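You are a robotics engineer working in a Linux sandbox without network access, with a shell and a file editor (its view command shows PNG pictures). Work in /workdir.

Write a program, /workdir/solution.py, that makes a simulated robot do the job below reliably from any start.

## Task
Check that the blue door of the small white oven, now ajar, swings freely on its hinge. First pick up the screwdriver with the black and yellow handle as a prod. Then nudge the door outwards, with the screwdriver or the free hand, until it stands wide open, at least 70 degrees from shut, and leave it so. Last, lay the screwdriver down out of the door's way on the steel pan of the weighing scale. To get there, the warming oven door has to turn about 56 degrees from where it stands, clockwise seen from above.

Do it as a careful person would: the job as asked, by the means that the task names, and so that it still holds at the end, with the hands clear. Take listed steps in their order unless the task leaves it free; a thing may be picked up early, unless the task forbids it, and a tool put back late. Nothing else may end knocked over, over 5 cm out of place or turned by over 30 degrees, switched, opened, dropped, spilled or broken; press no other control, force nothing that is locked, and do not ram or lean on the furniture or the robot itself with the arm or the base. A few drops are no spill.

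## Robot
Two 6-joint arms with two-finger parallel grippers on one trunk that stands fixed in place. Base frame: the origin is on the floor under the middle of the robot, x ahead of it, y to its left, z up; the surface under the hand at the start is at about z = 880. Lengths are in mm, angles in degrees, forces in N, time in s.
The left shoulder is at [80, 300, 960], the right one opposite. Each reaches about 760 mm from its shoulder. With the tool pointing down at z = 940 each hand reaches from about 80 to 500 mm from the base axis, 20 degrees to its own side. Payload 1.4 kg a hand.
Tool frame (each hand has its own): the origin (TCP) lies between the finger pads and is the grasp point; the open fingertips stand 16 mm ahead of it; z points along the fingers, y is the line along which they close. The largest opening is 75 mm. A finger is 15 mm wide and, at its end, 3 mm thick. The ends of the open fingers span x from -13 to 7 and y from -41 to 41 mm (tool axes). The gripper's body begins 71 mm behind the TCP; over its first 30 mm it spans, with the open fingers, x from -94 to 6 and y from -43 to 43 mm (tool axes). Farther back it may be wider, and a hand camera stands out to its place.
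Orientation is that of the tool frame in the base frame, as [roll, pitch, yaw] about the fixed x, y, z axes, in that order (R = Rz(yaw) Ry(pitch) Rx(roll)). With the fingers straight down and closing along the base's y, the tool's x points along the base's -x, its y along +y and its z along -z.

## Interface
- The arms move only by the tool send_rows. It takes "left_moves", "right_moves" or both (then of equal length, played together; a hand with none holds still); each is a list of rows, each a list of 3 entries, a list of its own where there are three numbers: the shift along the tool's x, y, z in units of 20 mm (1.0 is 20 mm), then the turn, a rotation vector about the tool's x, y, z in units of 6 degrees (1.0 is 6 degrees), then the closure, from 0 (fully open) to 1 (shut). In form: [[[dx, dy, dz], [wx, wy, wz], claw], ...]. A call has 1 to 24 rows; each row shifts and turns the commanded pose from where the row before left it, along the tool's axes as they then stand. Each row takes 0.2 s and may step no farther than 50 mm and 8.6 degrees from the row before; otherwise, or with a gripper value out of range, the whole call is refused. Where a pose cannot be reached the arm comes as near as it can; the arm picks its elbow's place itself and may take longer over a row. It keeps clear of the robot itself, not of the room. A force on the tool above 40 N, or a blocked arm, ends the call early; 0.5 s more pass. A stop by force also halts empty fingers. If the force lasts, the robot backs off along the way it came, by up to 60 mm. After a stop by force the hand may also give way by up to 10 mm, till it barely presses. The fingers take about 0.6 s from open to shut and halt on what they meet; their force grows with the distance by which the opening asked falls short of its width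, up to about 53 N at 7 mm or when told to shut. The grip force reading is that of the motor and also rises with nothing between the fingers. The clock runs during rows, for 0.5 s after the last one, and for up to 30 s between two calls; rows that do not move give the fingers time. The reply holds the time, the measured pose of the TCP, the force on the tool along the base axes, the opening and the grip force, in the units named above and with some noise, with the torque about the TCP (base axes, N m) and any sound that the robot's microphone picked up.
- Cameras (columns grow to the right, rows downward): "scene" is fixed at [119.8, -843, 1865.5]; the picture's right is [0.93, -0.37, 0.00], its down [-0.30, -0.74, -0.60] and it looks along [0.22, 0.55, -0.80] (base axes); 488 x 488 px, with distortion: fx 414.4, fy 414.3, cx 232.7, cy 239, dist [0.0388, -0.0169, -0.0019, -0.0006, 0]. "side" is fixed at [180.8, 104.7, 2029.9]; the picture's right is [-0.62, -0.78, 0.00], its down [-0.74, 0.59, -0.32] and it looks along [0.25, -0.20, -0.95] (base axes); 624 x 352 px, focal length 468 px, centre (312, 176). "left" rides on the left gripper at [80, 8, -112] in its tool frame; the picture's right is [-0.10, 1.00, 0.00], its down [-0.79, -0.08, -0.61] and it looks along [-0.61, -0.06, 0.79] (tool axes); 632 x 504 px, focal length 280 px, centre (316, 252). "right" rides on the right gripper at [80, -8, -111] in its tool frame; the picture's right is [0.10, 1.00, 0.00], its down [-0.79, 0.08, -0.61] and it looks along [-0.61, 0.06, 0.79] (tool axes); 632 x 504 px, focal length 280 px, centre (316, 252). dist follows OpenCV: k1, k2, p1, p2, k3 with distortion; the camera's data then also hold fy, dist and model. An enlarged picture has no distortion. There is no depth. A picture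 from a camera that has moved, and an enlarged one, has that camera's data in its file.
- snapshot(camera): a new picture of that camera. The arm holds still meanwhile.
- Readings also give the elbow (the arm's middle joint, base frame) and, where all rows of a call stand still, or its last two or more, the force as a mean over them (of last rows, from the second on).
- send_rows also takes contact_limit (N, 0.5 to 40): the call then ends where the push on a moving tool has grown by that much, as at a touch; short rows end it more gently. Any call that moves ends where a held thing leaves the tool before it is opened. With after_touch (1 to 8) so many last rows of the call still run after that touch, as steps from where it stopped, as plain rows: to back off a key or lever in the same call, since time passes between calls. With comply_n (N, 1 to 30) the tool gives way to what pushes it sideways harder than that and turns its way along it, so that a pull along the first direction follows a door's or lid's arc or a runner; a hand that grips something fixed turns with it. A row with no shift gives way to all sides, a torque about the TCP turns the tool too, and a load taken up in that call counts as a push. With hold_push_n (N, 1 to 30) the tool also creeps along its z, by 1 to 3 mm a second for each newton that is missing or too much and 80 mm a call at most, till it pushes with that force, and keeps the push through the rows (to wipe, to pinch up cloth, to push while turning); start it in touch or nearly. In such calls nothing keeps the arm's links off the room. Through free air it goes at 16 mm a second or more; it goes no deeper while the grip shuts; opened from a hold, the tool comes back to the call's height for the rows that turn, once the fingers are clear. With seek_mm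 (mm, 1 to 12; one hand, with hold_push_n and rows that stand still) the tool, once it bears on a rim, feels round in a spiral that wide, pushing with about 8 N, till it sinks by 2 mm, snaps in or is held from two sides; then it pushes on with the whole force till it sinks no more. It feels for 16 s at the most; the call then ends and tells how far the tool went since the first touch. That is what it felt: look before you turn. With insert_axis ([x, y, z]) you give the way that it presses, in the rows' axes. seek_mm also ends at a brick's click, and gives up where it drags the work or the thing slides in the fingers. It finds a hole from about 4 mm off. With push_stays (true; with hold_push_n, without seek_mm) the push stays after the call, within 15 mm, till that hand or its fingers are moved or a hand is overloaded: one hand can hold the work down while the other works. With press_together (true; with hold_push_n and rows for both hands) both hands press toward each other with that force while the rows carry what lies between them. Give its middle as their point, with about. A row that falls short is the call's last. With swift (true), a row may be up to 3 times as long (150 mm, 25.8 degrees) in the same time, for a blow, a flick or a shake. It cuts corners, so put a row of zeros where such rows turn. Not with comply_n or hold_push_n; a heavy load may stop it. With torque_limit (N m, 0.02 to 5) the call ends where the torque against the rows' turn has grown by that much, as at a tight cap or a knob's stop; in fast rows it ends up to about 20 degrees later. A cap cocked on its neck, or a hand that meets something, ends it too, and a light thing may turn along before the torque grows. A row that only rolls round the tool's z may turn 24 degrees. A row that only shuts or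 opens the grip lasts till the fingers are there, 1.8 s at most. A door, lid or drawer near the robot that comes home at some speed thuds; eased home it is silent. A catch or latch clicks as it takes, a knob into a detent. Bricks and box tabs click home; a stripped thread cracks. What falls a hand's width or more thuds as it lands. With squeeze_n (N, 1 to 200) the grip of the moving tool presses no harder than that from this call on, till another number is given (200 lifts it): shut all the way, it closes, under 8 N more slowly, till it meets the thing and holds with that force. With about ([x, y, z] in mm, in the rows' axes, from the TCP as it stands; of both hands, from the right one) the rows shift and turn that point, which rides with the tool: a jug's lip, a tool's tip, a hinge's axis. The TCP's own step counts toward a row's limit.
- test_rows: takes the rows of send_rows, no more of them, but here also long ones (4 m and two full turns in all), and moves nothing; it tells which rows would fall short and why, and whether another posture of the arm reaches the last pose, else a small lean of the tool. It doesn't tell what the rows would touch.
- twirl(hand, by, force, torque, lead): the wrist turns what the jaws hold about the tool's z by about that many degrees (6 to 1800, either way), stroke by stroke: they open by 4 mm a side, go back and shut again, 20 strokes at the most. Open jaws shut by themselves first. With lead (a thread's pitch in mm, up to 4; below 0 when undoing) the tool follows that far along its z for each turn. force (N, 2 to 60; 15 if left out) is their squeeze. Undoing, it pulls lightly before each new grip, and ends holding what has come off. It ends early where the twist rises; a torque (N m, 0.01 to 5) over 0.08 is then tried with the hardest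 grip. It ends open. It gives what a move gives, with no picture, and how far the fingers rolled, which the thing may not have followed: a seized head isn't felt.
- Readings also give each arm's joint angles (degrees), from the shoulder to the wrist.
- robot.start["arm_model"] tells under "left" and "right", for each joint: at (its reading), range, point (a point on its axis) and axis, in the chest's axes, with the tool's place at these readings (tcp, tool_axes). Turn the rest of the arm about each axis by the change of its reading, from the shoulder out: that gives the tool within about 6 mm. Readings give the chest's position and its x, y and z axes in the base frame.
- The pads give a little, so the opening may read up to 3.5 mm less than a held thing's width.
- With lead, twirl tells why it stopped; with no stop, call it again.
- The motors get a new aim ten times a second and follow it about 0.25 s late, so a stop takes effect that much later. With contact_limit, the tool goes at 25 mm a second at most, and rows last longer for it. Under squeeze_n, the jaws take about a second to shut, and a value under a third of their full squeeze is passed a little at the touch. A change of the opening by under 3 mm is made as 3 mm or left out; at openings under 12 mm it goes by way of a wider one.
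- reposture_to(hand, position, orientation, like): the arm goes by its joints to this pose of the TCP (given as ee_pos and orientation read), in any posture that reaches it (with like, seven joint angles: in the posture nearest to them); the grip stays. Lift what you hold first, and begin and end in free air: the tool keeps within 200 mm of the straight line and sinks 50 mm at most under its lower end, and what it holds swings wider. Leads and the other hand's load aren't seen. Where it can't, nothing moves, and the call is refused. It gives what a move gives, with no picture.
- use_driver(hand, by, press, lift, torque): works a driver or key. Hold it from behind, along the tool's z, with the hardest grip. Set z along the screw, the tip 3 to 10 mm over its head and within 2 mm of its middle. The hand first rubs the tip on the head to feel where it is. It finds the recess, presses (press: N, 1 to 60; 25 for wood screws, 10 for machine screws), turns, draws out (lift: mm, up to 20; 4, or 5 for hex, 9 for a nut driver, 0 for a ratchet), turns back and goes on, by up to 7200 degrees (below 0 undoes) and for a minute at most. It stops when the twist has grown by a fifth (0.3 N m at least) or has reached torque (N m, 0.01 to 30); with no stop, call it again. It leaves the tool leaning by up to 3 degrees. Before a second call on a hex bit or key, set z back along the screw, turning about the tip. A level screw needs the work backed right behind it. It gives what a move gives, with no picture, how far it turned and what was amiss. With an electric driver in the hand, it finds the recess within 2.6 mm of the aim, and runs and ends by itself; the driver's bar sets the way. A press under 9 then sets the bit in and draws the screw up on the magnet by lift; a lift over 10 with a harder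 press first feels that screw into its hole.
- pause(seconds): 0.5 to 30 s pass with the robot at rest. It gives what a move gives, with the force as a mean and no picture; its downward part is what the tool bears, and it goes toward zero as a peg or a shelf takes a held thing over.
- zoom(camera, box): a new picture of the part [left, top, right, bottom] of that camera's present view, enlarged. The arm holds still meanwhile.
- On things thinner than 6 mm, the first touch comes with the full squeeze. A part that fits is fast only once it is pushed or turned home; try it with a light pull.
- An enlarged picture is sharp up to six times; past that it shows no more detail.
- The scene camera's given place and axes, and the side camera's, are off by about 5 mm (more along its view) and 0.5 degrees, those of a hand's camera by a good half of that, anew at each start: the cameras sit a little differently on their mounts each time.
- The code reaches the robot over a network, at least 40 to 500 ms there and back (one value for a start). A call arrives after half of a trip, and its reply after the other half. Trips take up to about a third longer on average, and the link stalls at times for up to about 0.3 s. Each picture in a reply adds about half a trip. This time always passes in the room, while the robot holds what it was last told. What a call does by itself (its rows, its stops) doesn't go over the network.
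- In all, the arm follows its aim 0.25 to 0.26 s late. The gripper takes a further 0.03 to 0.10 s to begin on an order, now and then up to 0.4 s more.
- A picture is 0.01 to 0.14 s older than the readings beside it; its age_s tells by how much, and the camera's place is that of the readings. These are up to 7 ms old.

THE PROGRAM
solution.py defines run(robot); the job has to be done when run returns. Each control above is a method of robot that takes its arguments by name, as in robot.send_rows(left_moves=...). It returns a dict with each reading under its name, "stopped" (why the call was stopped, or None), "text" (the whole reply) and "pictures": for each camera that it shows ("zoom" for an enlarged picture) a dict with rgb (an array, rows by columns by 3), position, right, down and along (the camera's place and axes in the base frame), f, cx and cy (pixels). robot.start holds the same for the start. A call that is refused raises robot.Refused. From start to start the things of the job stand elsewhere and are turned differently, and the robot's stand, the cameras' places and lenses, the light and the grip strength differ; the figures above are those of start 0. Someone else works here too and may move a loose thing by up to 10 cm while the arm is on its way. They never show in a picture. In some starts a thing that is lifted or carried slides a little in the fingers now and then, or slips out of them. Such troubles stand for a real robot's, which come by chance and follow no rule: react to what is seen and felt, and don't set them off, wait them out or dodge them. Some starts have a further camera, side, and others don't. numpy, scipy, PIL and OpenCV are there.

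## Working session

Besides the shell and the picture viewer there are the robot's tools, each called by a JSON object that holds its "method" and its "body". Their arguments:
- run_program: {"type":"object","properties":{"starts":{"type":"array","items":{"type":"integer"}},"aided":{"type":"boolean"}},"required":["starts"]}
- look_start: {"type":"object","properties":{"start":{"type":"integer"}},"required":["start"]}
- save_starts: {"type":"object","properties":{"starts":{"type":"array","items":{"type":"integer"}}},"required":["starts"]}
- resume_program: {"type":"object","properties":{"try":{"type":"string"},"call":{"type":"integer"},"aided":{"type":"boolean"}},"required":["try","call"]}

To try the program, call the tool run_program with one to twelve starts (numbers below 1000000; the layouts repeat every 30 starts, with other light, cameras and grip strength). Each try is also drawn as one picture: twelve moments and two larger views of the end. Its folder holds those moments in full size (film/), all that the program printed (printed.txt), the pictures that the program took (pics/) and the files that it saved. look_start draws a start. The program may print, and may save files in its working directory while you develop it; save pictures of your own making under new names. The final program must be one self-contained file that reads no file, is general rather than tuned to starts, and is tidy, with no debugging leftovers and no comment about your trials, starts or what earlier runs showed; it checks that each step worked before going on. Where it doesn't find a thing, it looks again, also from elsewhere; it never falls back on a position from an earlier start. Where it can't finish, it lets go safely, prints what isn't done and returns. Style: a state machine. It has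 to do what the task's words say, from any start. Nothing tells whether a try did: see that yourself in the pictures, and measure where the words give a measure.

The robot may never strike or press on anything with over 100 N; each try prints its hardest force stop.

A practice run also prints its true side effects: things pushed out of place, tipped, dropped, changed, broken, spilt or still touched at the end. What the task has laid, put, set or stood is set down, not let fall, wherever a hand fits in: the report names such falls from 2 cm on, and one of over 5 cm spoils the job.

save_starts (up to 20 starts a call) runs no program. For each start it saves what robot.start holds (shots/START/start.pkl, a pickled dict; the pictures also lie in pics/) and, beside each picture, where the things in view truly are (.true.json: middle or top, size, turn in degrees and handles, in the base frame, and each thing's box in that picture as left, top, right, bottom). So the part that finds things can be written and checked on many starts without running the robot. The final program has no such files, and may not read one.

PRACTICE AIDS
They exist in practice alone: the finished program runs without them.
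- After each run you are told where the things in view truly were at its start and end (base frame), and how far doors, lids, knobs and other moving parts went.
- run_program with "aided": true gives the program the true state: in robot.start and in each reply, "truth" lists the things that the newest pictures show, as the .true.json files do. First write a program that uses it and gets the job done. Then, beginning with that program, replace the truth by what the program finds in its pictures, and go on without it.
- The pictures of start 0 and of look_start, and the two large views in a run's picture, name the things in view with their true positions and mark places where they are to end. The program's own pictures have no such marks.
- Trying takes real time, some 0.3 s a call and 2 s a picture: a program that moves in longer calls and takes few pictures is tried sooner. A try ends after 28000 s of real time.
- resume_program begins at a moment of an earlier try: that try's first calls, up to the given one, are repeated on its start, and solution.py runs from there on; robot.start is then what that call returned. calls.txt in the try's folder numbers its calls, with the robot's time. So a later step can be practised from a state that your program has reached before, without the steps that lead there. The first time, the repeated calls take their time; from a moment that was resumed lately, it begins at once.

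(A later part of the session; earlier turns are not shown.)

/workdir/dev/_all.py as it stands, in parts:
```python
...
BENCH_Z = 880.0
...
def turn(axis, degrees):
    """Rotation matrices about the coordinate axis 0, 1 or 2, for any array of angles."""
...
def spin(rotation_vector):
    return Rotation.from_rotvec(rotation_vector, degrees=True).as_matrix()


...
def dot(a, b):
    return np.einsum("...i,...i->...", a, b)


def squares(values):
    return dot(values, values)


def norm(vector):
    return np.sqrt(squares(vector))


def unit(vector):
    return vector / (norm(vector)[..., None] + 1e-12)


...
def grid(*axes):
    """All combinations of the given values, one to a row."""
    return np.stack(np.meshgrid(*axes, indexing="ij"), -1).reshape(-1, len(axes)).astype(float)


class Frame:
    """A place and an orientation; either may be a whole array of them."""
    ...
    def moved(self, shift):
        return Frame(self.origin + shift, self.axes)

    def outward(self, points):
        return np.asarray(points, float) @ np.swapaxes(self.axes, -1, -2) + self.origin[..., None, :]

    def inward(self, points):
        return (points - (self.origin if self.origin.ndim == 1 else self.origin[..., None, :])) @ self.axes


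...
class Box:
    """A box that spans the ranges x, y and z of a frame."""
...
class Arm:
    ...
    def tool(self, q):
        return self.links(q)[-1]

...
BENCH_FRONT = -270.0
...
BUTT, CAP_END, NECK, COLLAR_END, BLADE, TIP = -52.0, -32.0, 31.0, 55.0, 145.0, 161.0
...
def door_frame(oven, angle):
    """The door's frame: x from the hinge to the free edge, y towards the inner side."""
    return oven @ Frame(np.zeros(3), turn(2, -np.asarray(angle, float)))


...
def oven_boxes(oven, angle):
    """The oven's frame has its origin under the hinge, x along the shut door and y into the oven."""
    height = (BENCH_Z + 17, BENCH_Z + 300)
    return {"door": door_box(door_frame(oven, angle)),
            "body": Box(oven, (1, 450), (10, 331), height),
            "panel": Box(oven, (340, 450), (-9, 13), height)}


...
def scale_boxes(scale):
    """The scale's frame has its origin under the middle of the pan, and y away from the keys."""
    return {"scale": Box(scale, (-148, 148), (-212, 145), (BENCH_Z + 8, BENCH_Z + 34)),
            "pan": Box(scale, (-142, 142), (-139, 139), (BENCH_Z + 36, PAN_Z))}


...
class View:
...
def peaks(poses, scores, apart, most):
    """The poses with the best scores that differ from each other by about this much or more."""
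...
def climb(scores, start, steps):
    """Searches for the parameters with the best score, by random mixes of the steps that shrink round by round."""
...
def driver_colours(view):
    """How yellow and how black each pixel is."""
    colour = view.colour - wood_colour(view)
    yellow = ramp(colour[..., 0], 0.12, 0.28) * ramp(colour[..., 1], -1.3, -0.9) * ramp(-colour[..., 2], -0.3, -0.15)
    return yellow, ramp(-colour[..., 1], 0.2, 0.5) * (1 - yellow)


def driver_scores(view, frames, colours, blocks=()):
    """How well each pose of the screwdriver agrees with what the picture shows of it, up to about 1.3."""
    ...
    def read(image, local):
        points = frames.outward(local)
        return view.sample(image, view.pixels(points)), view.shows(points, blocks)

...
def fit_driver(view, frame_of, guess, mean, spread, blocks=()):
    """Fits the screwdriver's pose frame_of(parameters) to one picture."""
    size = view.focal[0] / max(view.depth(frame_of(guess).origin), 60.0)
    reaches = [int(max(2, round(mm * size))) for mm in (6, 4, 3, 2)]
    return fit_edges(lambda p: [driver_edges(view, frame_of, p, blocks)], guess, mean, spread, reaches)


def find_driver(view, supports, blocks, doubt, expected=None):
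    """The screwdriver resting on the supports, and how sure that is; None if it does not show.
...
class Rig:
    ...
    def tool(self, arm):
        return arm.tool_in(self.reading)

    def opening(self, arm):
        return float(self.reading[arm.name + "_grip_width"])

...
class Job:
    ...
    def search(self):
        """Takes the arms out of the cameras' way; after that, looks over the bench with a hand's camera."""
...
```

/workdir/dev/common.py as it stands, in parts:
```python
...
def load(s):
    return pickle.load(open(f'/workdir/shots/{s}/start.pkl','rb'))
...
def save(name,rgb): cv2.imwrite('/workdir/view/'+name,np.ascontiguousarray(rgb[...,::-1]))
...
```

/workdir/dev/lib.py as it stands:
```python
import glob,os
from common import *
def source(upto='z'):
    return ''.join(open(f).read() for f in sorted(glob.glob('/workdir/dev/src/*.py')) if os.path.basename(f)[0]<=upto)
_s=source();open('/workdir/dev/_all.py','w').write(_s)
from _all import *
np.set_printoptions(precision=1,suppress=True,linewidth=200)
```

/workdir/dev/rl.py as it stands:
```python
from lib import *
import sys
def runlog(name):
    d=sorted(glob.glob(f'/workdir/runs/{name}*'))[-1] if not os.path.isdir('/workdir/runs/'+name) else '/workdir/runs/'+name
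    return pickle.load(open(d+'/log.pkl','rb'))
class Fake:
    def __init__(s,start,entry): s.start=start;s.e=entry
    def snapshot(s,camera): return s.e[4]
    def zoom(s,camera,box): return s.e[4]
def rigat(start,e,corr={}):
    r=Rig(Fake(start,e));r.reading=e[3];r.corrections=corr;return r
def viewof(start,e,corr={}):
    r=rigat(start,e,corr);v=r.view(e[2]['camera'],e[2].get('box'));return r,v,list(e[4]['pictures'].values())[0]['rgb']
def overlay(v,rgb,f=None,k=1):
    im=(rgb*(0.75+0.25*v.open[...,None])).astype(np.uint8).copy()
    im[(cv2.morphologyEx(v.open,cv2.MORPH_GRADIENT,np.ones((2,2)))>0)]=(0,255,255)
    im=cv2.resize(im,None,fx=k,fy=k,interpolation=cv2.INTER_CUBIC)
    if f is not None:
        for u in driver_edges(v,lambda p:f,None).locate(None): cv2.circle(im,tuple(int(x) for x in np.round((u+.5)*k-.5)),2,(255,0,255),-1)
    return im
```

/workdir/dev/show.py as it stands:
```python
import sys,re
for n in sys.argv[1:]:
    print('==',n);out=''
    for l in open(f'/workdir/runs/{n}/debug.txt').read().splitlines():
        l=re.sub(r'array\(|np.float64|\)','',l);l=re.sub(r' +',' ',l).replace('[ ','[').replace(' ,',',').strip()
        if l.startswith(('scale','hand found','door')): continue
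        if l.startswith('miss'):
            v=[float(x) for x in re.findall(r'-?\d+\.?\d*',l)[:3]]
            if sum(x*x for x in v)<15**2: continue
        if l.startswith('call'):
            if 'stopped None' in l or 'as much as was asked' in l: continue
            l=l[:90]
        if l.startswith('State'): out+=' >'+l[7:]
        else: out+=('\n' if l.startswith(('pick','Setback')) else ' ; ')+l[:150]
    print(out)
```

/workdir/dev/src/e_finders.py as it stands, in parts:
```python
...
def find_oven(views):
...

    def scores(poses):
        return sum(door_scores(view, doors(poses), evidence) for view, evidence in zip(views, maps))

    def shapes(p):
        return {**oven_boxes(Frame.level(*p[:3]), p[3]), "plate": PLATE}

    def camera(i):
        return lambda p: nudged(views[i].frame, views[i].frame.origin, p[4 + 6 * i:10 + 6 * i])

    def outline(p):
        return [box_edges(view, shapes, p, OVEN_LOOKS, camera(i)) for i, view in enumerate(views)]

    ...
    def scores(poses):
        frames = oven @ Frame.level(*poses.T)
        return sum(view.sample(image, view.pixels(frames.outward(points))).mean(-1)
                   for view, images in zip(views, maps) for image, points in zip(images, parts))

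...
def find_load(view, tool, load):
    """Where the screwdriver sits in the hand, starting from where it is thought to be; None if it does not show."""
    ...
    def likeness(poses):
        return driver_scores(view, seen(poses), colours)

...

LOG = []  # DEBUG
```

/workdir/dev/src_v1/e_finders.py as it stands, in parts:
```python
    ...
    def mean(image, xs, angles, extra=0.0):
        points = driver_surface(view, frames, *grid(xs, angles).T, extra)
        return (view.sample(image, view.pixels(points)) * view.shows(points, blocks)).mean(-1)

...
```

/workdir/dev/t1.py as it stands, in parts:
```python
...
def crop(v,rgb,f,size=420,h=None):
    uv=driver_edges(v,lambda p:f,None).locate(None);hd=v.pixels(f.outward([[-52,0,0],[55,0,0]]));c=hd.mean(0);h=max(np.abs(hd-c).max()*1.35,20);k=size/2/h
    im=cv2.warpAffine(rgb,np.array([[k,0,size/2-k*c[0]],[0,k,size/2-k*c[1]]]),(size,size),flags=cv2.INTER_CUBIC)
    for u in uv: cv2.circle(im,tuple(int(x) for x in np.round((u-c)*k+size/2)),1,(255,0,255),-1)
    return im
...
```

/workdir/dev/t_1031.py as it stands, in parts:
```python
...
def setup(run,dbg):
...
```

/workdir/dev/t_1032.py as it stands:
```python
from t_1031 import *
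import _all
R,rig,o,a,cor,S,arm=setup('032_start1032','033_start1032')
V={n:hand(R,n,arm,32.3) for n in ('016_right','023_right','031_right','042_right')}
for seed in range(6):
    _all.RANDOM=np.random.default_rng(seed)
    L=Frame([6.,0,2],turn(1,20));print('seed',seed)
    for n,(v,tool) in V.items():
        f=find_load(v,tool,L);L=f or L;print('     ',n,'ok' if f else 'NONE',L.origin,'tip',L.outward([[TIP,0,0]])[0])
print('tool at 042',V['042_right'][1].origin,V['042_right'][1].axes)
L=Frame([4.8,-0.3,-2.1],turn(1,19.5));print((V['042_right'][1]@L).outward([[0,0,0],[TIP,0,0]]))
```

View /workdir/runs/034_start1046/film.png

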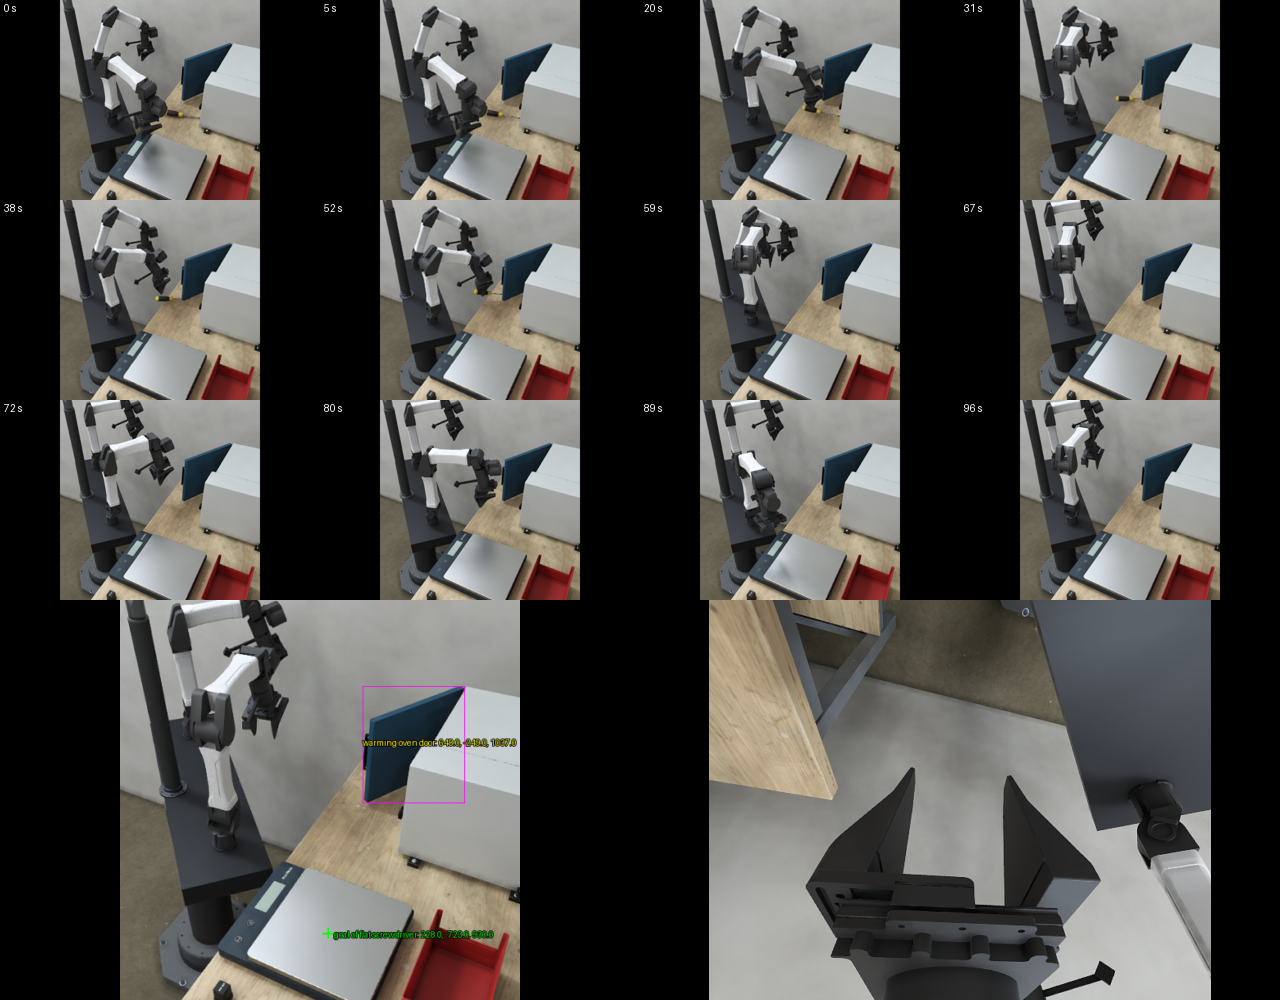

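```bash
cd /workdir/dev; cat > t_1046.py <<'EOF'
from rl import *
from PIL import Image
d='/workdir/runs/'+sys.argv[1]
start,log=pickle.load(open(d+'/log.pkl','rb'));L=pickle.load(open(d+'/loads.pkl','rb'))
ims=[]
for i,l,r in L:
    e=log[i];rig,v,rgb=viewof(start,e);arm=[a for a in rig.arms if a.name==e[2]['camera']][0];tool=rig.tool(arm)
    print(e[0],'tool',tool.origin,'before',l[0],l[1][:,0],'after',r and (r[0],r[1][:,0]),'age',e[4]['pictures'][arm.name].get('age_s'))
    ims.append(np.hstack([overlay(v,rgb,tool@Frame(*l)),overlay(v,rgb,r and tool@Frame(*r))]))
Image.fromarray(np.vstack(ims)).save('/tmp/a.png')
EOF
python3 t_1046.py 034_start1046; cat ../runs/034_start1046/calls.txt | head -40 | cut -c1-160; sed -n 1,60p ../runs/034_start1046/debug.txt | cut -c1-220
```

```text
13 tool [ 389.  -367.8  943.4] before [-2.4 -0.   5.8] [-0.9  0.   0.5] after (array([20.6, -0.3,  6.8]), array([-0.8, -0.1,  0.6])) age 0.039
33 tool [ 375.9 -238.6  944.3] before [-2.4 -0.   5.8] [-0.9  0.   0.5] after (array([ 4.4,  0.3, 10.5]), array([-0.8,  0.1,  0.6])) age 0.028
1 0.1 s snapshot
2 0.3 s snapshot
3 5.0 s send_rows
4 5.3 s test_rows
5 7.8 s send_rows
6 7.9 s snapshot
7 10.0 s send_rows
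8 10.1 s snapshot
9 14.9 s send_rows
10 16.6 s send_rows
11 18.9 s send_rows
12 19.9 s send_rows
13 20.0 s snapshot
14 21.0 s test_rows
15 24.2 s send_rows
16 25.7 s send_rows
17 27.1 s send_rows
18 27.6 s test_rows
19 31.3 s send_rows
20 31.4 s snapshot
21 31.6 s snapshot
22 35.0 s send_rows
23 35.3 s test_rows
24 38.5 s send_rows
25 38.6 s snapshot
26 40.7 s send_rows
27 41.5 s send_rows
28 41.6 s snapshot
29 46.3 s send_rows
30 47.5 s send_rows
31 49.3 s send_rows
32 50.5 s send_rows
33 50.6 s snapshot
34 52.1 s test_rows
35 54.8 s send_rows
36 56.2 s send_rows
37 56.5 s test_rows
38 59.3 s send_rows
39 59.4 s snapshot
40 59.6 s snapshot
State: survey
  scale (array([ 226.5, -720. ,    0. ]), np.float64(-134.85520049198354))
  found [(array([ 392.6, -376.6,  895.5]), np.float64(1.5)), (array([ 394. , -378.4,  895.4]), np.float64(1.7))]
State: assess
State: choose
  pick 0.5 right 61.41428571428571 [-5.  -0.   3.9] [-0.9  0.  -0.5] [ 0.5  0.  -0.9] False
State: reach
  path {'door': 59, 'panel': 93, 'dial': 93, 'bench': 64, 'scale': 44, 'pan': 34}
  miss [-1.3 -2.9 -0.5] [-0.   0.4 -0.1] F [6.1, -2.6, 1.7] w 60.9 t 7.8
State: aim
  hand found (array([ 398.9, -377.5,  891.9]), np.float64(1.4))
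  seen (array([ 4.9,  0.8, -3.6]), array([ 2.3,  3.8, -2. ]))
  pick gap 39
  miss [-0.9  1.6  1.2] [ 0.1 -0.4 -0.1] F [-5.7, 0.0, -2.3] w 60.9 t 10.0
  hand found (array([ 398. , -378.2,  892.2]), np.float64(1.3))
  seen (array([-0.9, -0.6,  0.4]), array([-0.2, -0.3, -0.3]))
  pick gap 39
State: grasp
  touch [ 4.1  2.3 -0.2] [0.7, 0.1, 3.4]
  grip 33.0 55.7 [ 4.2  2.3 -0.5]
  miss [ -5.8   0.3 -12.9] [ 0.4  1.7 -0.5] F [1.1, -1.2, -3.2] w 27.9 t 18.9
  miss [ 0.1 -0.1  0.8] [-0.2  0.2  0.1] F [-1.0, -0.6, -4.1] w 27.9 t 19.9
State: check_grip
  load fit [ 2.1  0.9  2.9 -2.6 -0.3] 0.10 80 -0.46 / [-19.  -11.8   5.8  -3.3  -0.3] 0.35 91 0.44 /
State: line_up
  prod 4.2 [-14.5   0.8  97.2  45.   83.7 -91.3] [ 25.7  26.6  72.9  48.1 103.3 -59.6] [ 21.1 290.  988.3  86.  252.8 945.1]
  path {'door': 33, 'panel': 23, 'dial': 25, 'bench': 7, 'scale': 120, 'pan': 120}
  miss [-2.4  1.6  4.4] [ 0.6 -0.1  0.2] F [1.2, 0.3, -0.6] w 27.3 t 24.2
  call 16 stopped stopped in row 4 (right hand): the held thing left the tool; the commanded pose is now the measured one | ["right joints allow a turn about the tool's z of: [180.0, -60.0]", 'stopped in row 4 (right han
Setback: stopped in row 4 (right hand): the held thing left the tool; the commanded pose is now the measured one
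State: recover
State: withdraw
  path {'door': 32, 'panel': 75, 'dial': 50, 'bench': 73, 'scale': 75, 'pan': 75}
  miss [ 0.1 -2.5 -0. ] [-0.  -0.3  0.2] F [-0.2, -0.6, -1.2] w 61.5 t 31.3
State: survey
  door 29.987206851657334 29.99296816035486
  scale (array([ 226.6, -720. ,    0. ]), np.float64(-134.89920876151496))
  found [(array([ 391. , -236.5,  895.3]), np.float64(1.5)), (array([ 389.3, -240. ,  895.4]), np.float64(1.4))]
State: assess
State: choose
  pick 0.5 right 61.41428571428571 [-5.  -0.   3.9] [-0.9  0.  -0.5] [ 0.5  0.  -0.9] False
State: reach
  path {'door': 76, 'panel': 76, 'dial': 76, 'bench': 67, 'scale': 76, 'pan': 76}
  miss [0.1 2.8 0.5] [ 0.   0.5 -0.8] F [5.0, 2.7, 3.1] w 61.5 t 38.5
State: aim
  hand found (array([ 391.1, -241.1,  893.4]), np.float64(1.5))
  seen (array([ 0.1, -4.5, -2.1]), array([1.4, 4.6, 1.2]))
  pick gap 39
  miss [ 0.5 -1.3  4.1] [ 0.4 -1.1  0.9] F [0.5, 1.0, 1.3] w 61.5 t 40.7
  miss [-0.4 -0.3 -2. ] [0.1 0.3 0.1] F [-1.6, 0.8, 0.0] w 61.5 t 41.5
  hand found (array([ 391.5, -241.4,  893.9]), np.float64(1.5))
  seen (array([ 0.4, -0.4,  0.5]), array([0. , 0.1, 0.2]))
  pick gap 39
State: grasp
  touch [ 1.7  0.5 -3.8] [1.1, 0.6, 3.4]
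  grip 33.3 56.2 [ 0.  -4.7 -3.8]
  miss [-11.2   1.7 -18.9] [-0.3  3.9 -1. ] F [0.7, -0.3, -5.3] w 33.0 t 49.3
  miss [-1.3  2.7  3.2] [-1.1  0.8 -0.2] F [-2.3, -1.3, -4.8] w 33.0 t 50.5
State: check_grip
  load fit [-3.4 -1.3 -1.4  2.4  0.3] 0.20 98 0.39 / [-3.1 -7.   5.8  3.7 -0.5] 0.20 101 0.71 /
```

View /tmp/a.png

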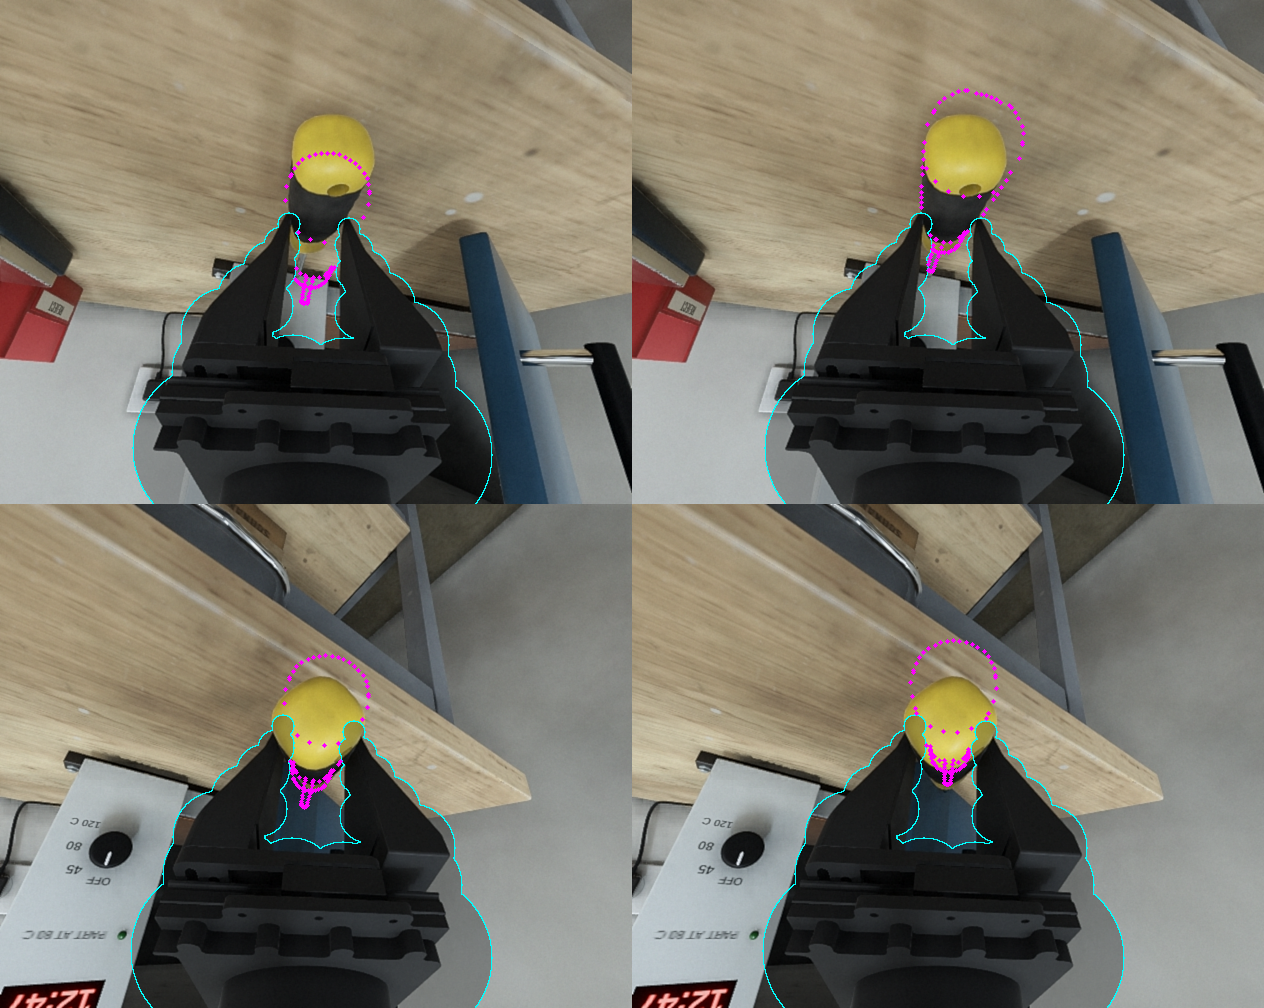

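```bash
cd /workdir/dev; cat > t_slides.py <<'EOF'
import glob,re,os
n=0;held=0
for f in sorted(glob.glob('/workdir/runs/*/debug.txt')):
    L=open(f).read().splitlines();name=f.split('/')[-2]
    if any('TEST' in l for l in L): continue
    cur=None;st=None
    def flush(end):
        global held
        if cur and cur['w']>15:
            held+=1
            ws=[w for _,w in cur['ws']]
            if end=='LOST' or (ws and max(abs(w-cur['w']) for w in ws)>1.6):
                s='';last=cur['w']
                for stt,w in cur['ws']:
                    if abs(w-last)>0.7: s+=f' {stt}:{w}';last=w
                print(name,'grip',cur['w'],s,'|',end,st,len(ws))
    for l in L:
        if l.startswith('State'): st=l[7:]
        m=re.match(r'\s+grip ([\d.]+)',l)
        if m: cur={'w':float(m[1]),'ws':[]};continue
        m=re.search(r'miss .* w ([\d.]+) t',l)
        if m and cur: cur['ws'].append((st,float(m[1])))
        if cur and l.startswith('  touch') and st in('lay','relay'): flush('laid');cur=None
        if cur and l.startswith('Setback') and 'left the' in l: flush('LOST');cur=None
        if cur and l.startswith('Setback') and 'missed' in l: cur=None
print(held)
EOF
python3 t_slides.py | tail -70
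```

```text
009_start0 grip 33.0  | LOST grasp 1
009_start5 grip 31.9  | LOST grasp 1
009_start5 grip 33.5  grasp:31.3 | laid relay 5
009_start5 grip 32.5  | LOST grasp 0
011_start16 grip 33.3  | LOST grasp 1
011_start16 grip 32.6  | LOST grasp 1
011_start16 grip 33.3  line_up:32.2 lay:31.4 | laid lay 10
012_start61 grip 32.8  | LOST line_up 2
012_start67 grip 32.2  | LOST grasp 1
012_start67 grip 32.8  line_up:31.7 | laid lay 11
012_start68 grip 33.7  | LOST grasp 0
012_start68 grip 32.7  | LOST grasp 0
012_start70 grip 31.9  | LOST grasp 1
012_start70 grip 33.1  | LOST grasp 0
012_start70 grip 32.9  grasp:31.7 | laid lay 9
018_start74 grip 33.0  line_up:32.2 lay:31.2 | laid lay 10
018_start89 grip 33.0  line_up:31.7 | laid lay 11
020_start131 grip 33.5  | LOST grasp 1
020_start133 grip 33.9  | LOST grasp 0
020_start138 grip 33.8  | LOST grasp 0
020_start138 grip 32.3  | LOST grasp 0
026_start300 grip 33.0  | LOST grasp 1
026_start303 grip 32.8  grasp:31.4 | laid lay 11
026_start305 grip 32.8  grasp:29.4 line_up:28.3 lay:26.8 | laid lay 11
026_start309 grip 33.0  | LOST line_up 2
027_start313 grip 33.2  | LOST line_up 2
027_start313 grip 33.8  line_up:32.1 lay:31.4 | laid lay 11
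027_start314 grip 32.9  line_up:31.7 | laid lay 10
027_start316 grip 32.8  | LOST grasp 0
034_start1043 grip 29.3  | LOST grasp 0
034_start1046 grip 33.0  grasp:27.9 | LOST line_up 3
034_start1046 grip 33.3  | LOST line_up 2
119
```

```bash
cd /workdir/dev; cat > t_load2.py <<'EOF'
from rl import *
from PIL import Image
import time
def model(view,tool,load):
    axis = load.axes[:, 0]; across = np.cross(axis, (0.0, 1.0, 0.0)); colours = driver_colours(view)
    def in_hand(p):
        slide, sink, tilt, skew = np.moveaxis(p, -1, 0)[:4, ..., None]
        return Frame(slide * axis + sink * across, spin(skew * across) @ turn(1, tilt[..., 0])) @ load
    def seen(p): return tool @ in_hand(p).moved(p[..., 4:] * (0.0, 1.0, 0.0))
    def raw(p): return driver_scores(view, seen(p), colours)
    return in_hand,seen,raw
def cases(run):
    d='/workdir/runs/'+run
    start,log=pickle.load(open(d+'/log.pkl','rb'));L=pickle.load(open(d+'/loads.pkl','rb'))
    for i,l,r in L:
        e=log[i];rig,v,rgb=viewof(start,e);arm=[a for a in rig.arms if a.name==e[2]['camera']][0]
        yield v,rig.tool(arm),Frame(*l),rgb,rig.opening(arm)
if __name__=='__main__':
    ims=[]
    for v,tool,load,rgb,w in cases('034_start1046'):
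        in_hand,seen,raw=model(v,tool,load)
        P=grid(range(-36,37,6),range(-20,21,4),range(-48,49,6),range(-12,13,6),[0]);S=raw(P)
        out=[]
        for g in peaks(P,S,(12,8,12,20,5),40):
            g=climb(raw,g,np.diag([4.0, 3.0, 4.0, 4.0, 2.5]))
            p,sh,n=fit_driver(v,seen,g,g,(5.0, 4.0, 5.0, 4.0, 2.0));out.append((sh+raw(p),sh,float(raw(p)),n,p))
        out.sort(key=lambda o:-o[0])
        for o in out[:6]: print(np.round(o[:4],2).tolist(),o[4],in_hand(o[4]).origin,in_hand(o[4]).outward([[TIP,0,0]])[0])
        print()
        ims.append(np.hstack([overlay(v,rgb,seen(o[4]),2)[100:700,440:880] for o in out[:3]]))
    Image.fromarray(np.vstack(ims)).save('/tmp/a.png')
EOF
OMP_NUM_THREADS=1 python3 t_load2.py
```

```text
[1.25, 0.62, 0.63, 97.0] [ -4.  -18.1   5.2  -2.5  -0.5] [10.7 -0.2 19.7] [-120.7   -7.1  112.6]
[1.24, 0.54, 0.7, 98.0] [ -1.  -20.9   3.2  -2.6  -0.4] [ 9.3 -0.2 23.6] [-125.2   -7.4  111.7]
[1.22, 0.61, 0.61, 97.0] [ -4.3 -17.9   5.5  -2.4  -0.5] [10.8 -0.2 19.4] [-120.2   -6.8  112.8]
[1.2, 0.59, 0.62, 97.0] [ -4.1 -18.1   5.4  -2.3  -0.5] [10.8 -0.2 19.6] [-120.3   -6.6  112.9]
[1.2, 0.59, 0.61, 88.0] [ -5.1 -17.    5.8  -2.6  -0.9] [11.1 -0.2 18.2] [-119.4   -7.5  112.3]
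[1.2, 0.4, 0.8, 91.0] [-16.5 -13.4   5.1  -3.   -0.6] [19.1 -0.2  9.4] [-112.4   -8.6  101.9]

[1.06, 0.48, 0.58, 105.0] [ 1.2  5.5  7.3  2.4 -0.2] [-5.4  0.2  1.9] [-133.3    7.    99.5]
[1.01, 0.37, 0.64, 46.0] [  4.   16.3 -42.7   9.6   1.4] [-17.3   1.   -9.5] [-172.9   20.7  -45.9]
[0.96, 0.3, 0.67, 47.0] [  4.8  15.  -43.3  -7.3  -3.8] [-17.4  -0.8  -8. ] [-173.2  -15.7  -45.6]
[0.95, 0.27, 0.68, 37.0] [  4.8  16.  -46.2  11.    1.9] [-17.9   1.2  -9.2] [-170.8   22.4  -55.3]
[0.94, 0.3, 0.65, 37.0] [ -2.7  22.5 -34.1   5.3   0.8] [-14.2   0.6 -17.4] [-174.3   13.   -29.2]
[0.92, 0.28, 0.65, 47.0] [ -8.2  24.8 -22.8   5.3  -0.1] [ -9.7   0.6 -21.1] [-168.9   14.4   -1.2]
```

View /tmp/a.png

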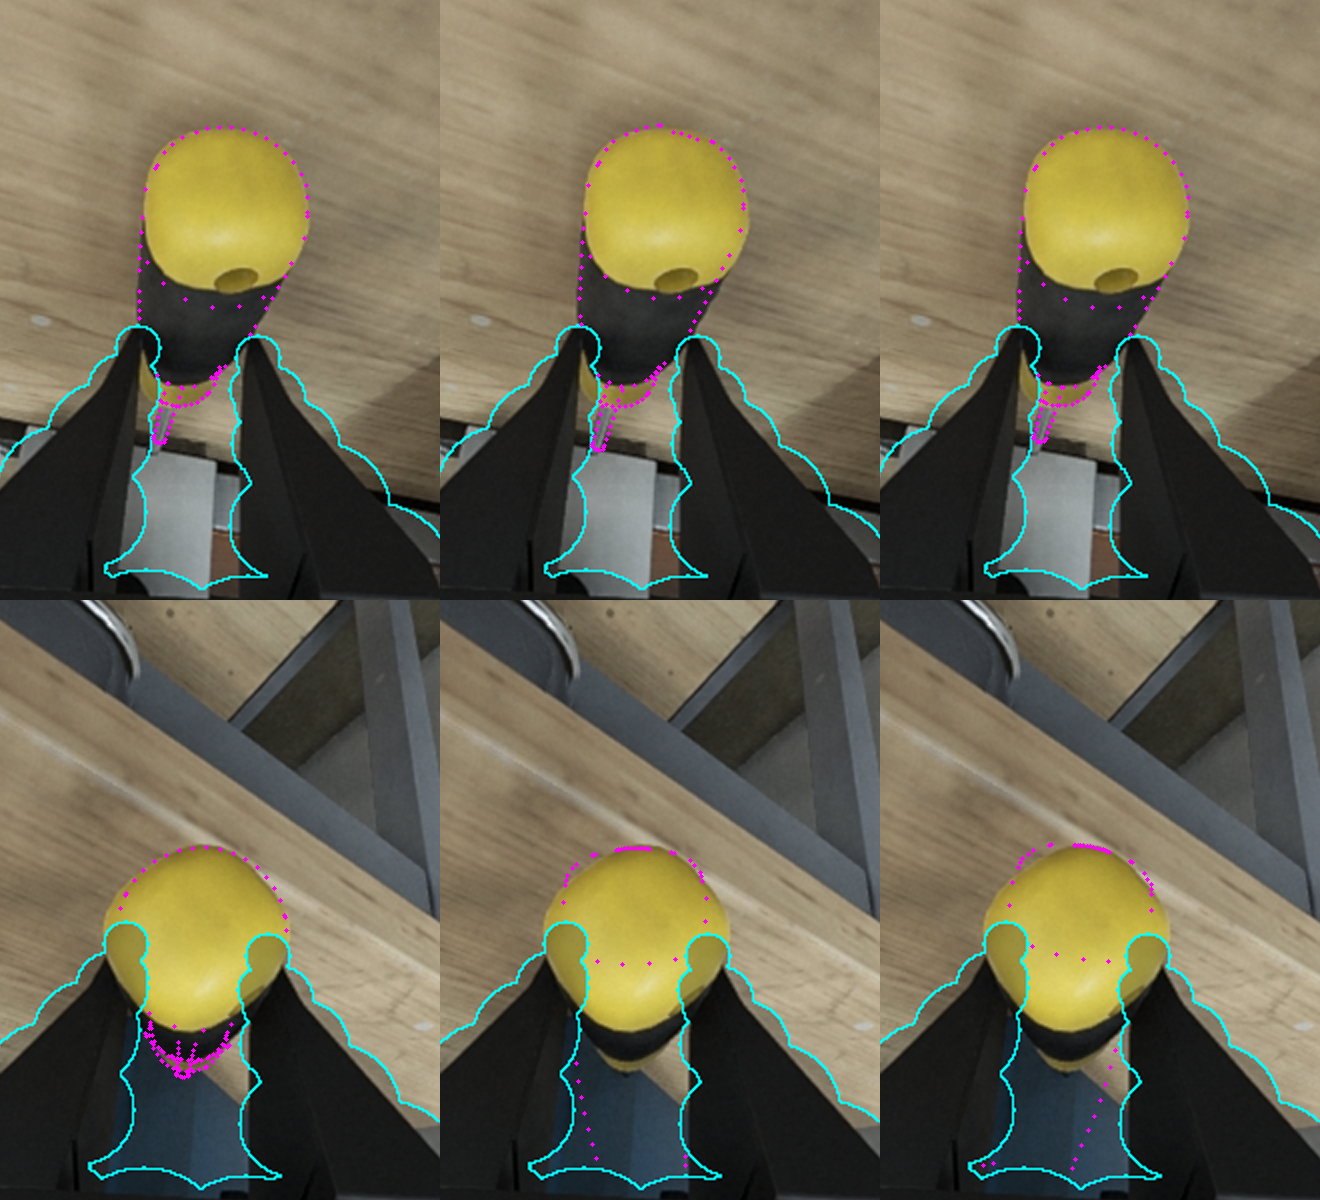

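```bash
cd /workdir/dev; cat > t_1046b.py <<'EOF'
from t_1031 import *
from rl import viewof
R,rig,o,a,cor,S,arm=setup('034_start1046','034_start1046')
start,log=pickle.load(open('/workdir/runs/034_start1046/log.pkl','rb'))
sup=[Box(o,(-20,950),(BENCH_FRONT,200),(0,BENCH_Z)),*scale_boxes(S).values()];bl=list(oven_boxes(o,a).values())
for e in log[:12]:
    r,v,rgb=viewof(start,e,dict(zip(('scene','side'),cor)))
    t=r.tool(arm);print(e[0],e[2],'tool in oven',o.inward(t.origin))
    if e[0] in (20,21):
        D=find_driver(v,sup,bl,(2.,1.5))[0];print('  driver in oven',o.inward(D.outward([[BUTT,0,0],[0,0,0],[TIP,0,0]])).tolist().__repr__()[:0],o.inward(D.outward([[BUTT,0,0],[0,0,0],[TIP,0,0]])).ravel(),'in door',door_frame(o,a).inward(D.outward([[BUTT,0,0],[0,0,0],[TIP,0,0]])).ravel())
    if e[0]==33:
        L=Frame([-5.4,.2,1.9],np.eye(3));print('  tip in door',door_frame(o,a).inward(t.outward([[-133.3,7,99.5]])))
import itertools
print(open('/workdir/runs/034_start1046/debug.txt').read().split('State: line_up')[2][:900])
EOF
OMP_NUM_THREADS=1 python3 t_1046b.py; ls ../runs/034_start1046/film
```

```text
1 {'camera': 'scene'} tool in oven [ 695.9 -228.4  980.3]
2 {'camera': 'side'} tool in oven [ 695.9 -228.4  980.3]
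6 {'camera': 'right'} tool in oven [ 427.3 -191.2  961.6]
8 {'camera': 'right'} tool in oven [ 416.7 -181.7  929. ]
13 {'camera': 'right'} tool in oven [ 414.5 -182.3  943.4]
20 {'camera': 'scene'} tool in oven [ 331.8 -533.1 1061.6]
  driver in oven  [ 344.1 -319.8  895.6  320.2 -273.6  895.3  246.3 -130.6  894.4] in door [ 457.9 -105.1  895.6  414.1  -77.   895.3  278.6    9.9  894.4]
21 {'camera': 'side'} tool in oven [ 331.8 -533.1 1061.6]
  driver in oven  [ 350.7 -317.1  895.6  323.9 -272.5  895.4  240.8 -134.6  894.6] in door [462.2 -99.4 895.6 416.7 -74.2 895.4 275.8   3.7 894.6]
25 {'camera': 'right'} tool in oven [ 328.3 -295.   962.6]
28 {'camera': 'right'} tool in oven [ 329.5 -280.9  927.3]
33 {'camera': 'right'} tool in oven [ 332.4 -282.9  944.3]
  tip in door [[286.5  -1.2 908.7]]
39 {'camera': 'scene'} tool in oven [ 330.3 -532.1 1060.9]
40 {'camera': 'side'} tool in oven [ 330.3 -532.1 1060.9]

  prod 4.6 [-17.2  -9.4 116.8  20.7  81.9 -97.4] [ 27.3  14.9  98.1  20.6 111.5 -67.9] [ 21.1 290.  983.6  86.  255.8 945. ]
  path {'door': -12, 'panel': 37, 'dial': 27, 'bench': 7, 'scale': 122, 'pan': 122}
  call 35 stopped stopped in row 9 (right hand): the held thing left the tool; the commanded pose is now the measured one | ["right joints allow a turn about the tool's z of: [110.0, -130.0]", 'heard: thud, thud', 'stopped in row 9 (right hand): the held thing left the tool; the commanded pose is now the measured one']
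Setback: stopped in row 9 (right hand): the held thing left the tool; the commanded pose is now the measured one
State: recover
State: withdraw
  path {'door': 41, 'panel': 75, 'dial': 75, 'bench': 75, 'scale': 75, 'pan': 75}
  miss [ 1.9 -2.1 -0.7] [ 0.4 -0.2  0.8] F [-0.6, -4.2, -5.2] w 61.5 t 59.3
State: survey
  door 29.330023082784404 29.987206851657334
  scale 
00_0s.png
01_5s.png
02_20s.png
03_31s.png
04_38s.png
05_52s.png
06_59s.png
07_67s.png
08_72s.png
09_80s.png
10_89s.png
11_96s.png
```

```bash
cd /workdir/dev; python3 - <<'EOF'
def sub(f,a,b):
    s=open(f).read();assert s.count(a)==1,(f,a,s.count(a));open(f,'w').write(s.replace(a,b))
s=open('src/e_finders.py').read()
i=s.index('    def scores(poses):\n        return likeness');j=s.index('\n\nLOG = []')
s=s[:i]+'''    def scores(poses):
        return likeness(poses) - 0.2 * np.log1p(squares(poses / (25.0, 10.0, 27.0, 22.0, 5.0)))

    poses = grid(range(-24, 25, 6), range(-20, 21, 4), range(-30, 31, 6), range(-12, 13, 6), [0])
    guesses = [climb(scores, pose, np.diag([4.0, 3.0, 4.0, 4.0, 2.5]))
               for pose in peaks(poses, scores(poses), (14.0, 7.0, 12.0, 20.0, 1.0), 8)]
    fits = [fit_driver(view, seen, guess, guess, (5.0, 4.0, 5.0, 4.0, 2.0)) for guess in [np.zeros(5)] + guesses]
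    fits = [fit for fit in fits if fit[1] > 0.35 and fit[1] + likeness(fit[0]) > 0.85 and fit[2] >= 12]
    print("  load fit", *[f"{f[0]} {f[1]:.2f} {f[2]} {scores(f[0]):.2f} /" for f in sorted(fits, key=lambda fit: -fit[1] - scores(fit[0]))[:1]])  # DEBUG
    return in_hand(max(fits, key=lambda fit: fit[1] + scores(fit[0]))[0]) if fits else None
'''+s[j:]
open('src/e_finders.py','w').write(s)
EOF
python3 -c "import lib"
cat > t_load3.py <<'EOF'
from t_load2 import *
import multiprocessing as mp, io, contextlib, _all
def bite_of(load):
    n=unit(np.cross(load.axes[:,0],(0,1.,0)));n=n*np.sign(n[2])
    return dot(grid((-13,7),[0],[16])-load.origin,n).max()
def one(run):
    out=[]
    try: C=list(cases(run))
    except Exception as e: return out
    L=pickle.load(open(f'/workdir/runs/{run}/loads.pkl','rb'))
    for k,((v,tool,load,rgb,w),l) in enumerate(zip(C,L)):
        b=io.StringIO();t=time.time()
        with contextlib.redirect_stdout(b): f=find_load(v,tool,load)
        tip=lambda F:F.outward([[TIP,0,0]])[0]
        old=Frame(*l[2]) if l[2] else load
        out.append((run,k,w,f and norm(tip(f)-tip(old)),f and norm(tip(f)-tip(load)),bite_of(load),f and bite_of(f),b.getvalue().strip(),time.time()-t))
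    return out
if __name__=='__main__':
    ds=sorted(f.split('/')[-2] for f in glob.glob('/workdir/runs/*/loads.pkl'))
    with mp.Pool(2) as P: R=sum(P.map(one,ds),[])
    print(len(R),'time',np.mean([r[-1] for r in R]))
    for r in R:
        if r[3] is None or r[3]>13 or r[6]<4: print(r[0],r[1],'w',r[2],'vs old/before',np.round(r[3:5]) if r[3] is not None else None,'bite',round(r[5]),r[6] and round(r[6]),r[7][9:])
    print(np.percentile([r[6] for r in R if r[6] is not None],[1,5,25,50,75,95]))
EOF
OMP_NUM_THREADS=1 python3 t_load3.py;  OMP_NUM_THREADS=1 python3 t_1032.py | grep -v "load fit" | head -10
```

```text
219 time 0.3838397738051741
026_start303 0 w 31.4 vs old/before [ 2. 30.] bite 13 3 [ -7.2 -10.3   6.1   0.2   0.3] 0.64 103 0.85 /
026_start303 1 w 31.1 vs old/before [0. 2.] bite 5 0 [ 1.8 -5.  -1.6 -0.4  1.9] 0.72 109 1.14 /
026_start303 2 w 31.1 vs old/before [0. 2.] bite 0 -2 [ 0.7 -1.3 -0.   0.4  1.6] 0.64 108 1.19 /
026_start303 3 w 31.1 vs old/before [1. 1.] bite -2 -5 [ 0.9 -2.6 -0.9 -0.2  1.4] 0.71 108 1.18 /
026_start305 2 w 29.4 vs old/before [ 3. 13.] bite 9 0 [-6.3 -9.6  0.7 -0.1  0.8] 0.53 105 0.88 /
026_start305 3 w 28.3 vs old/before [5. 4.] bite 1 -3 [ 3.3 -3.3 -1.1  0.1  1.6] 0.53 111 0.84 /
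026_start305 4 w 27.8 vs old/before [2. 9.] bite -1 -2 [ 2.  -1.2  2.5 -1.6  1.7] 0.43 103 0.64 /
026_start305 5 w 26.8 vs old/before [9. 7.] bite -2 -3 [ 0.3 -0.8  0.8  2.2  0.4] 0.43 102 0.59 /
026_start311 1 w 32.5 vs old/before [13. 13.] bite 9 5 [ 2.9 -5.4 -6.4  0.2 -0.3] 0.82 77 0.77 /
028_start329 1 w 33.2 vs old/before [2. 6.] bite 3 3 [-1.6  0.   1.8 -0.9 -1.7] 0.65 89 0.88 /
034_start1046 0 w 27.9 vs old/before [16. 35.] bite 13 -4 [ -4.8 -17.3   5.8  -2.4  -0.7] 0.62 93 0.32 /
034_start1046 1 w 33.0 vs old/before [14. 17.] bite 13 17 [ 6.5  2.7  6.   2.7 -0.1] 0.46 105 0.56 /
034_start1049 3 w 31.3 vs old/before None bite 17 None 
034_start1049 4 w 31.3 vs old/before None bite 17 None 
034_start1049 5 w 31.3 vs old/before None bite 17 None 
[-2.7  4.5  9.2 12.7 15.7 17.9]
seed 0
      016_right ok [ 4.7 -0.3 -2.2] tip [156.7 -10.7 -54.4]
      023_right ok [12.5 -0.5 13.1] tip [172.9 -13.    7.4]
      031_right ok [11.3  0.4 13. ] tip [172.   -1.5   4. ]
      042_right ok [11.   0.7 14.1] tip [171.6   2.8   2.7]
seed 1
      016_right ok [ 4.5 -0.3 -1.7] tip [156.5 -10.8 -53.8]
      023_right ok [12.5 -0.6 13. ] tip [172.9 -13.1   6.6]
      031_right ok [11.4  0.4 12.7] tip [172.1  -1.    2.8]
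      042_right ok [11.1  0.6 14. ] tip [171.6   2.6   2.4]
```

```bash
cd /workdir/dev; python3 show.py 034_start1049 | cut -c1-1500; python3 t_1046.py 034_start1049 >/dev/null; python3 -c "
from PIL import Image
im=Image.open('/tmp/a.png');w,h=im.size
o=Image.new('RGB',(1264,504));o.paste(im.crop((0,2*504,632,3*504)),(0,0));o.paste(im.crop((0,3*504,632,4*504)),(632,0));o.save('/tmp/b.png')"
```

```text
== 034_start1049
 >survey ; found [([442.6, -423., 895.6], (1.6, ([443.9, -424.8, 895.4], (1.4] >assess >choose
pick 0.5 right 61.41428571428571 [-5. -0. 3.9] [-0.9 0. -0.5] [0.5 0. -0.9] False >reach ; path {'door': 88, 'panel': 52, 'dial': 62, 'bench': 64, 'scale': 35, 'pan': 54} >aim ; seen ([-1.2, -3.1, -5.1], [3.7, 1.3, 1.7]
pick gap 39 ; seen ([-0.1, -1.3, 1. ], [0.2, 0.1, -0.2]
pick gap 39 >grasp ; touch [1. 1.3 -0.7] [2.1, 1.1, 5.3] ; grip 32.5 51.4 [-4.1 0.3 -1.3] ; miss [-2.2 -1.1 -17.7] [1.2 1.1 -0.3] F [-3.0, -0.5, -3.4] w 32.2 t 24.5 >check_grip ; load fit [1.5 2.3 0. 5. -1.5] 0.56 98 0.74 / [2. 2. -0.1 5.1 -1.5] 0.55 98 0.74 / >line_up ; prod 5.3 [-1.7 1.9 119.8 -9.4 97.1 -98.8] [33.3 34.6 82.5 4.4 126.1 -80.6] [21.2 281.7 991. 86. 255.7 945.1] ; path {'door': 28, 'panel': 30, 'dial': 25, 'bench': 30, 'scale': 40, 'pan': 51} ; load fit [0.8 1.3 3.1 -2.7 -2.8] 0.52 91 0.60 / [-0.8 2.4 3.6 -2.9 -3.1] 0.59 92 0.50 / >push >check_door >check_grip ; load fit [-1.5 0.3 0.6 0.4 -1.7] 0.48 99 0.57 / [-1.8 0.5 0.7 0. -1.9] 0.45 98 0.55 / >lay ; path {'door': 68, 'panel': 17, 'dial': 25, 'bench': 25, 'scale': 44, 'pan': 32} ; load fit [-1.8 -2.7 4.7 -1.4 -1.5] 0.35 99 0.24 / [-5.1 -2.3 6.3 -3. -2.1] 0.29 99 0.25 / ; load fit [-1.6 -3.4 6. -2.7 -2.2] 0.36 95 0.19 / [-8.4 -1.4 6.1 -3.2 -1.4] 0.33 100 0.24 / ; load fit [-1.6 -3.4 6. -2.9 -2.3] 0.37 100 0.26 / [-12. -0.5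 5.7 -3.4 -0.5] 0.23 93 0.24 / ; touch [1.7 -2.1 2.2] [1.3, -1.0, 6.9] ; miss [0.9 -0.8 -24. ] [0.4 2. -0.8] F [-2.4, 2.7, -4.7] w 55.2 t 82.6 >withdraw ; path {'door': 75, 'panel': 34, 'dial': 75, 'bench': 75, 'scale': 67, 'pan': 51} >survey ; found [([371.7, -674.8, 945.5], (1.4, ([373.2, -675.6, 945.3], (1.4] >assess >report ; Done: the door stands 88 degrees from shut ; Done: the screwdriver lies on the pan
```

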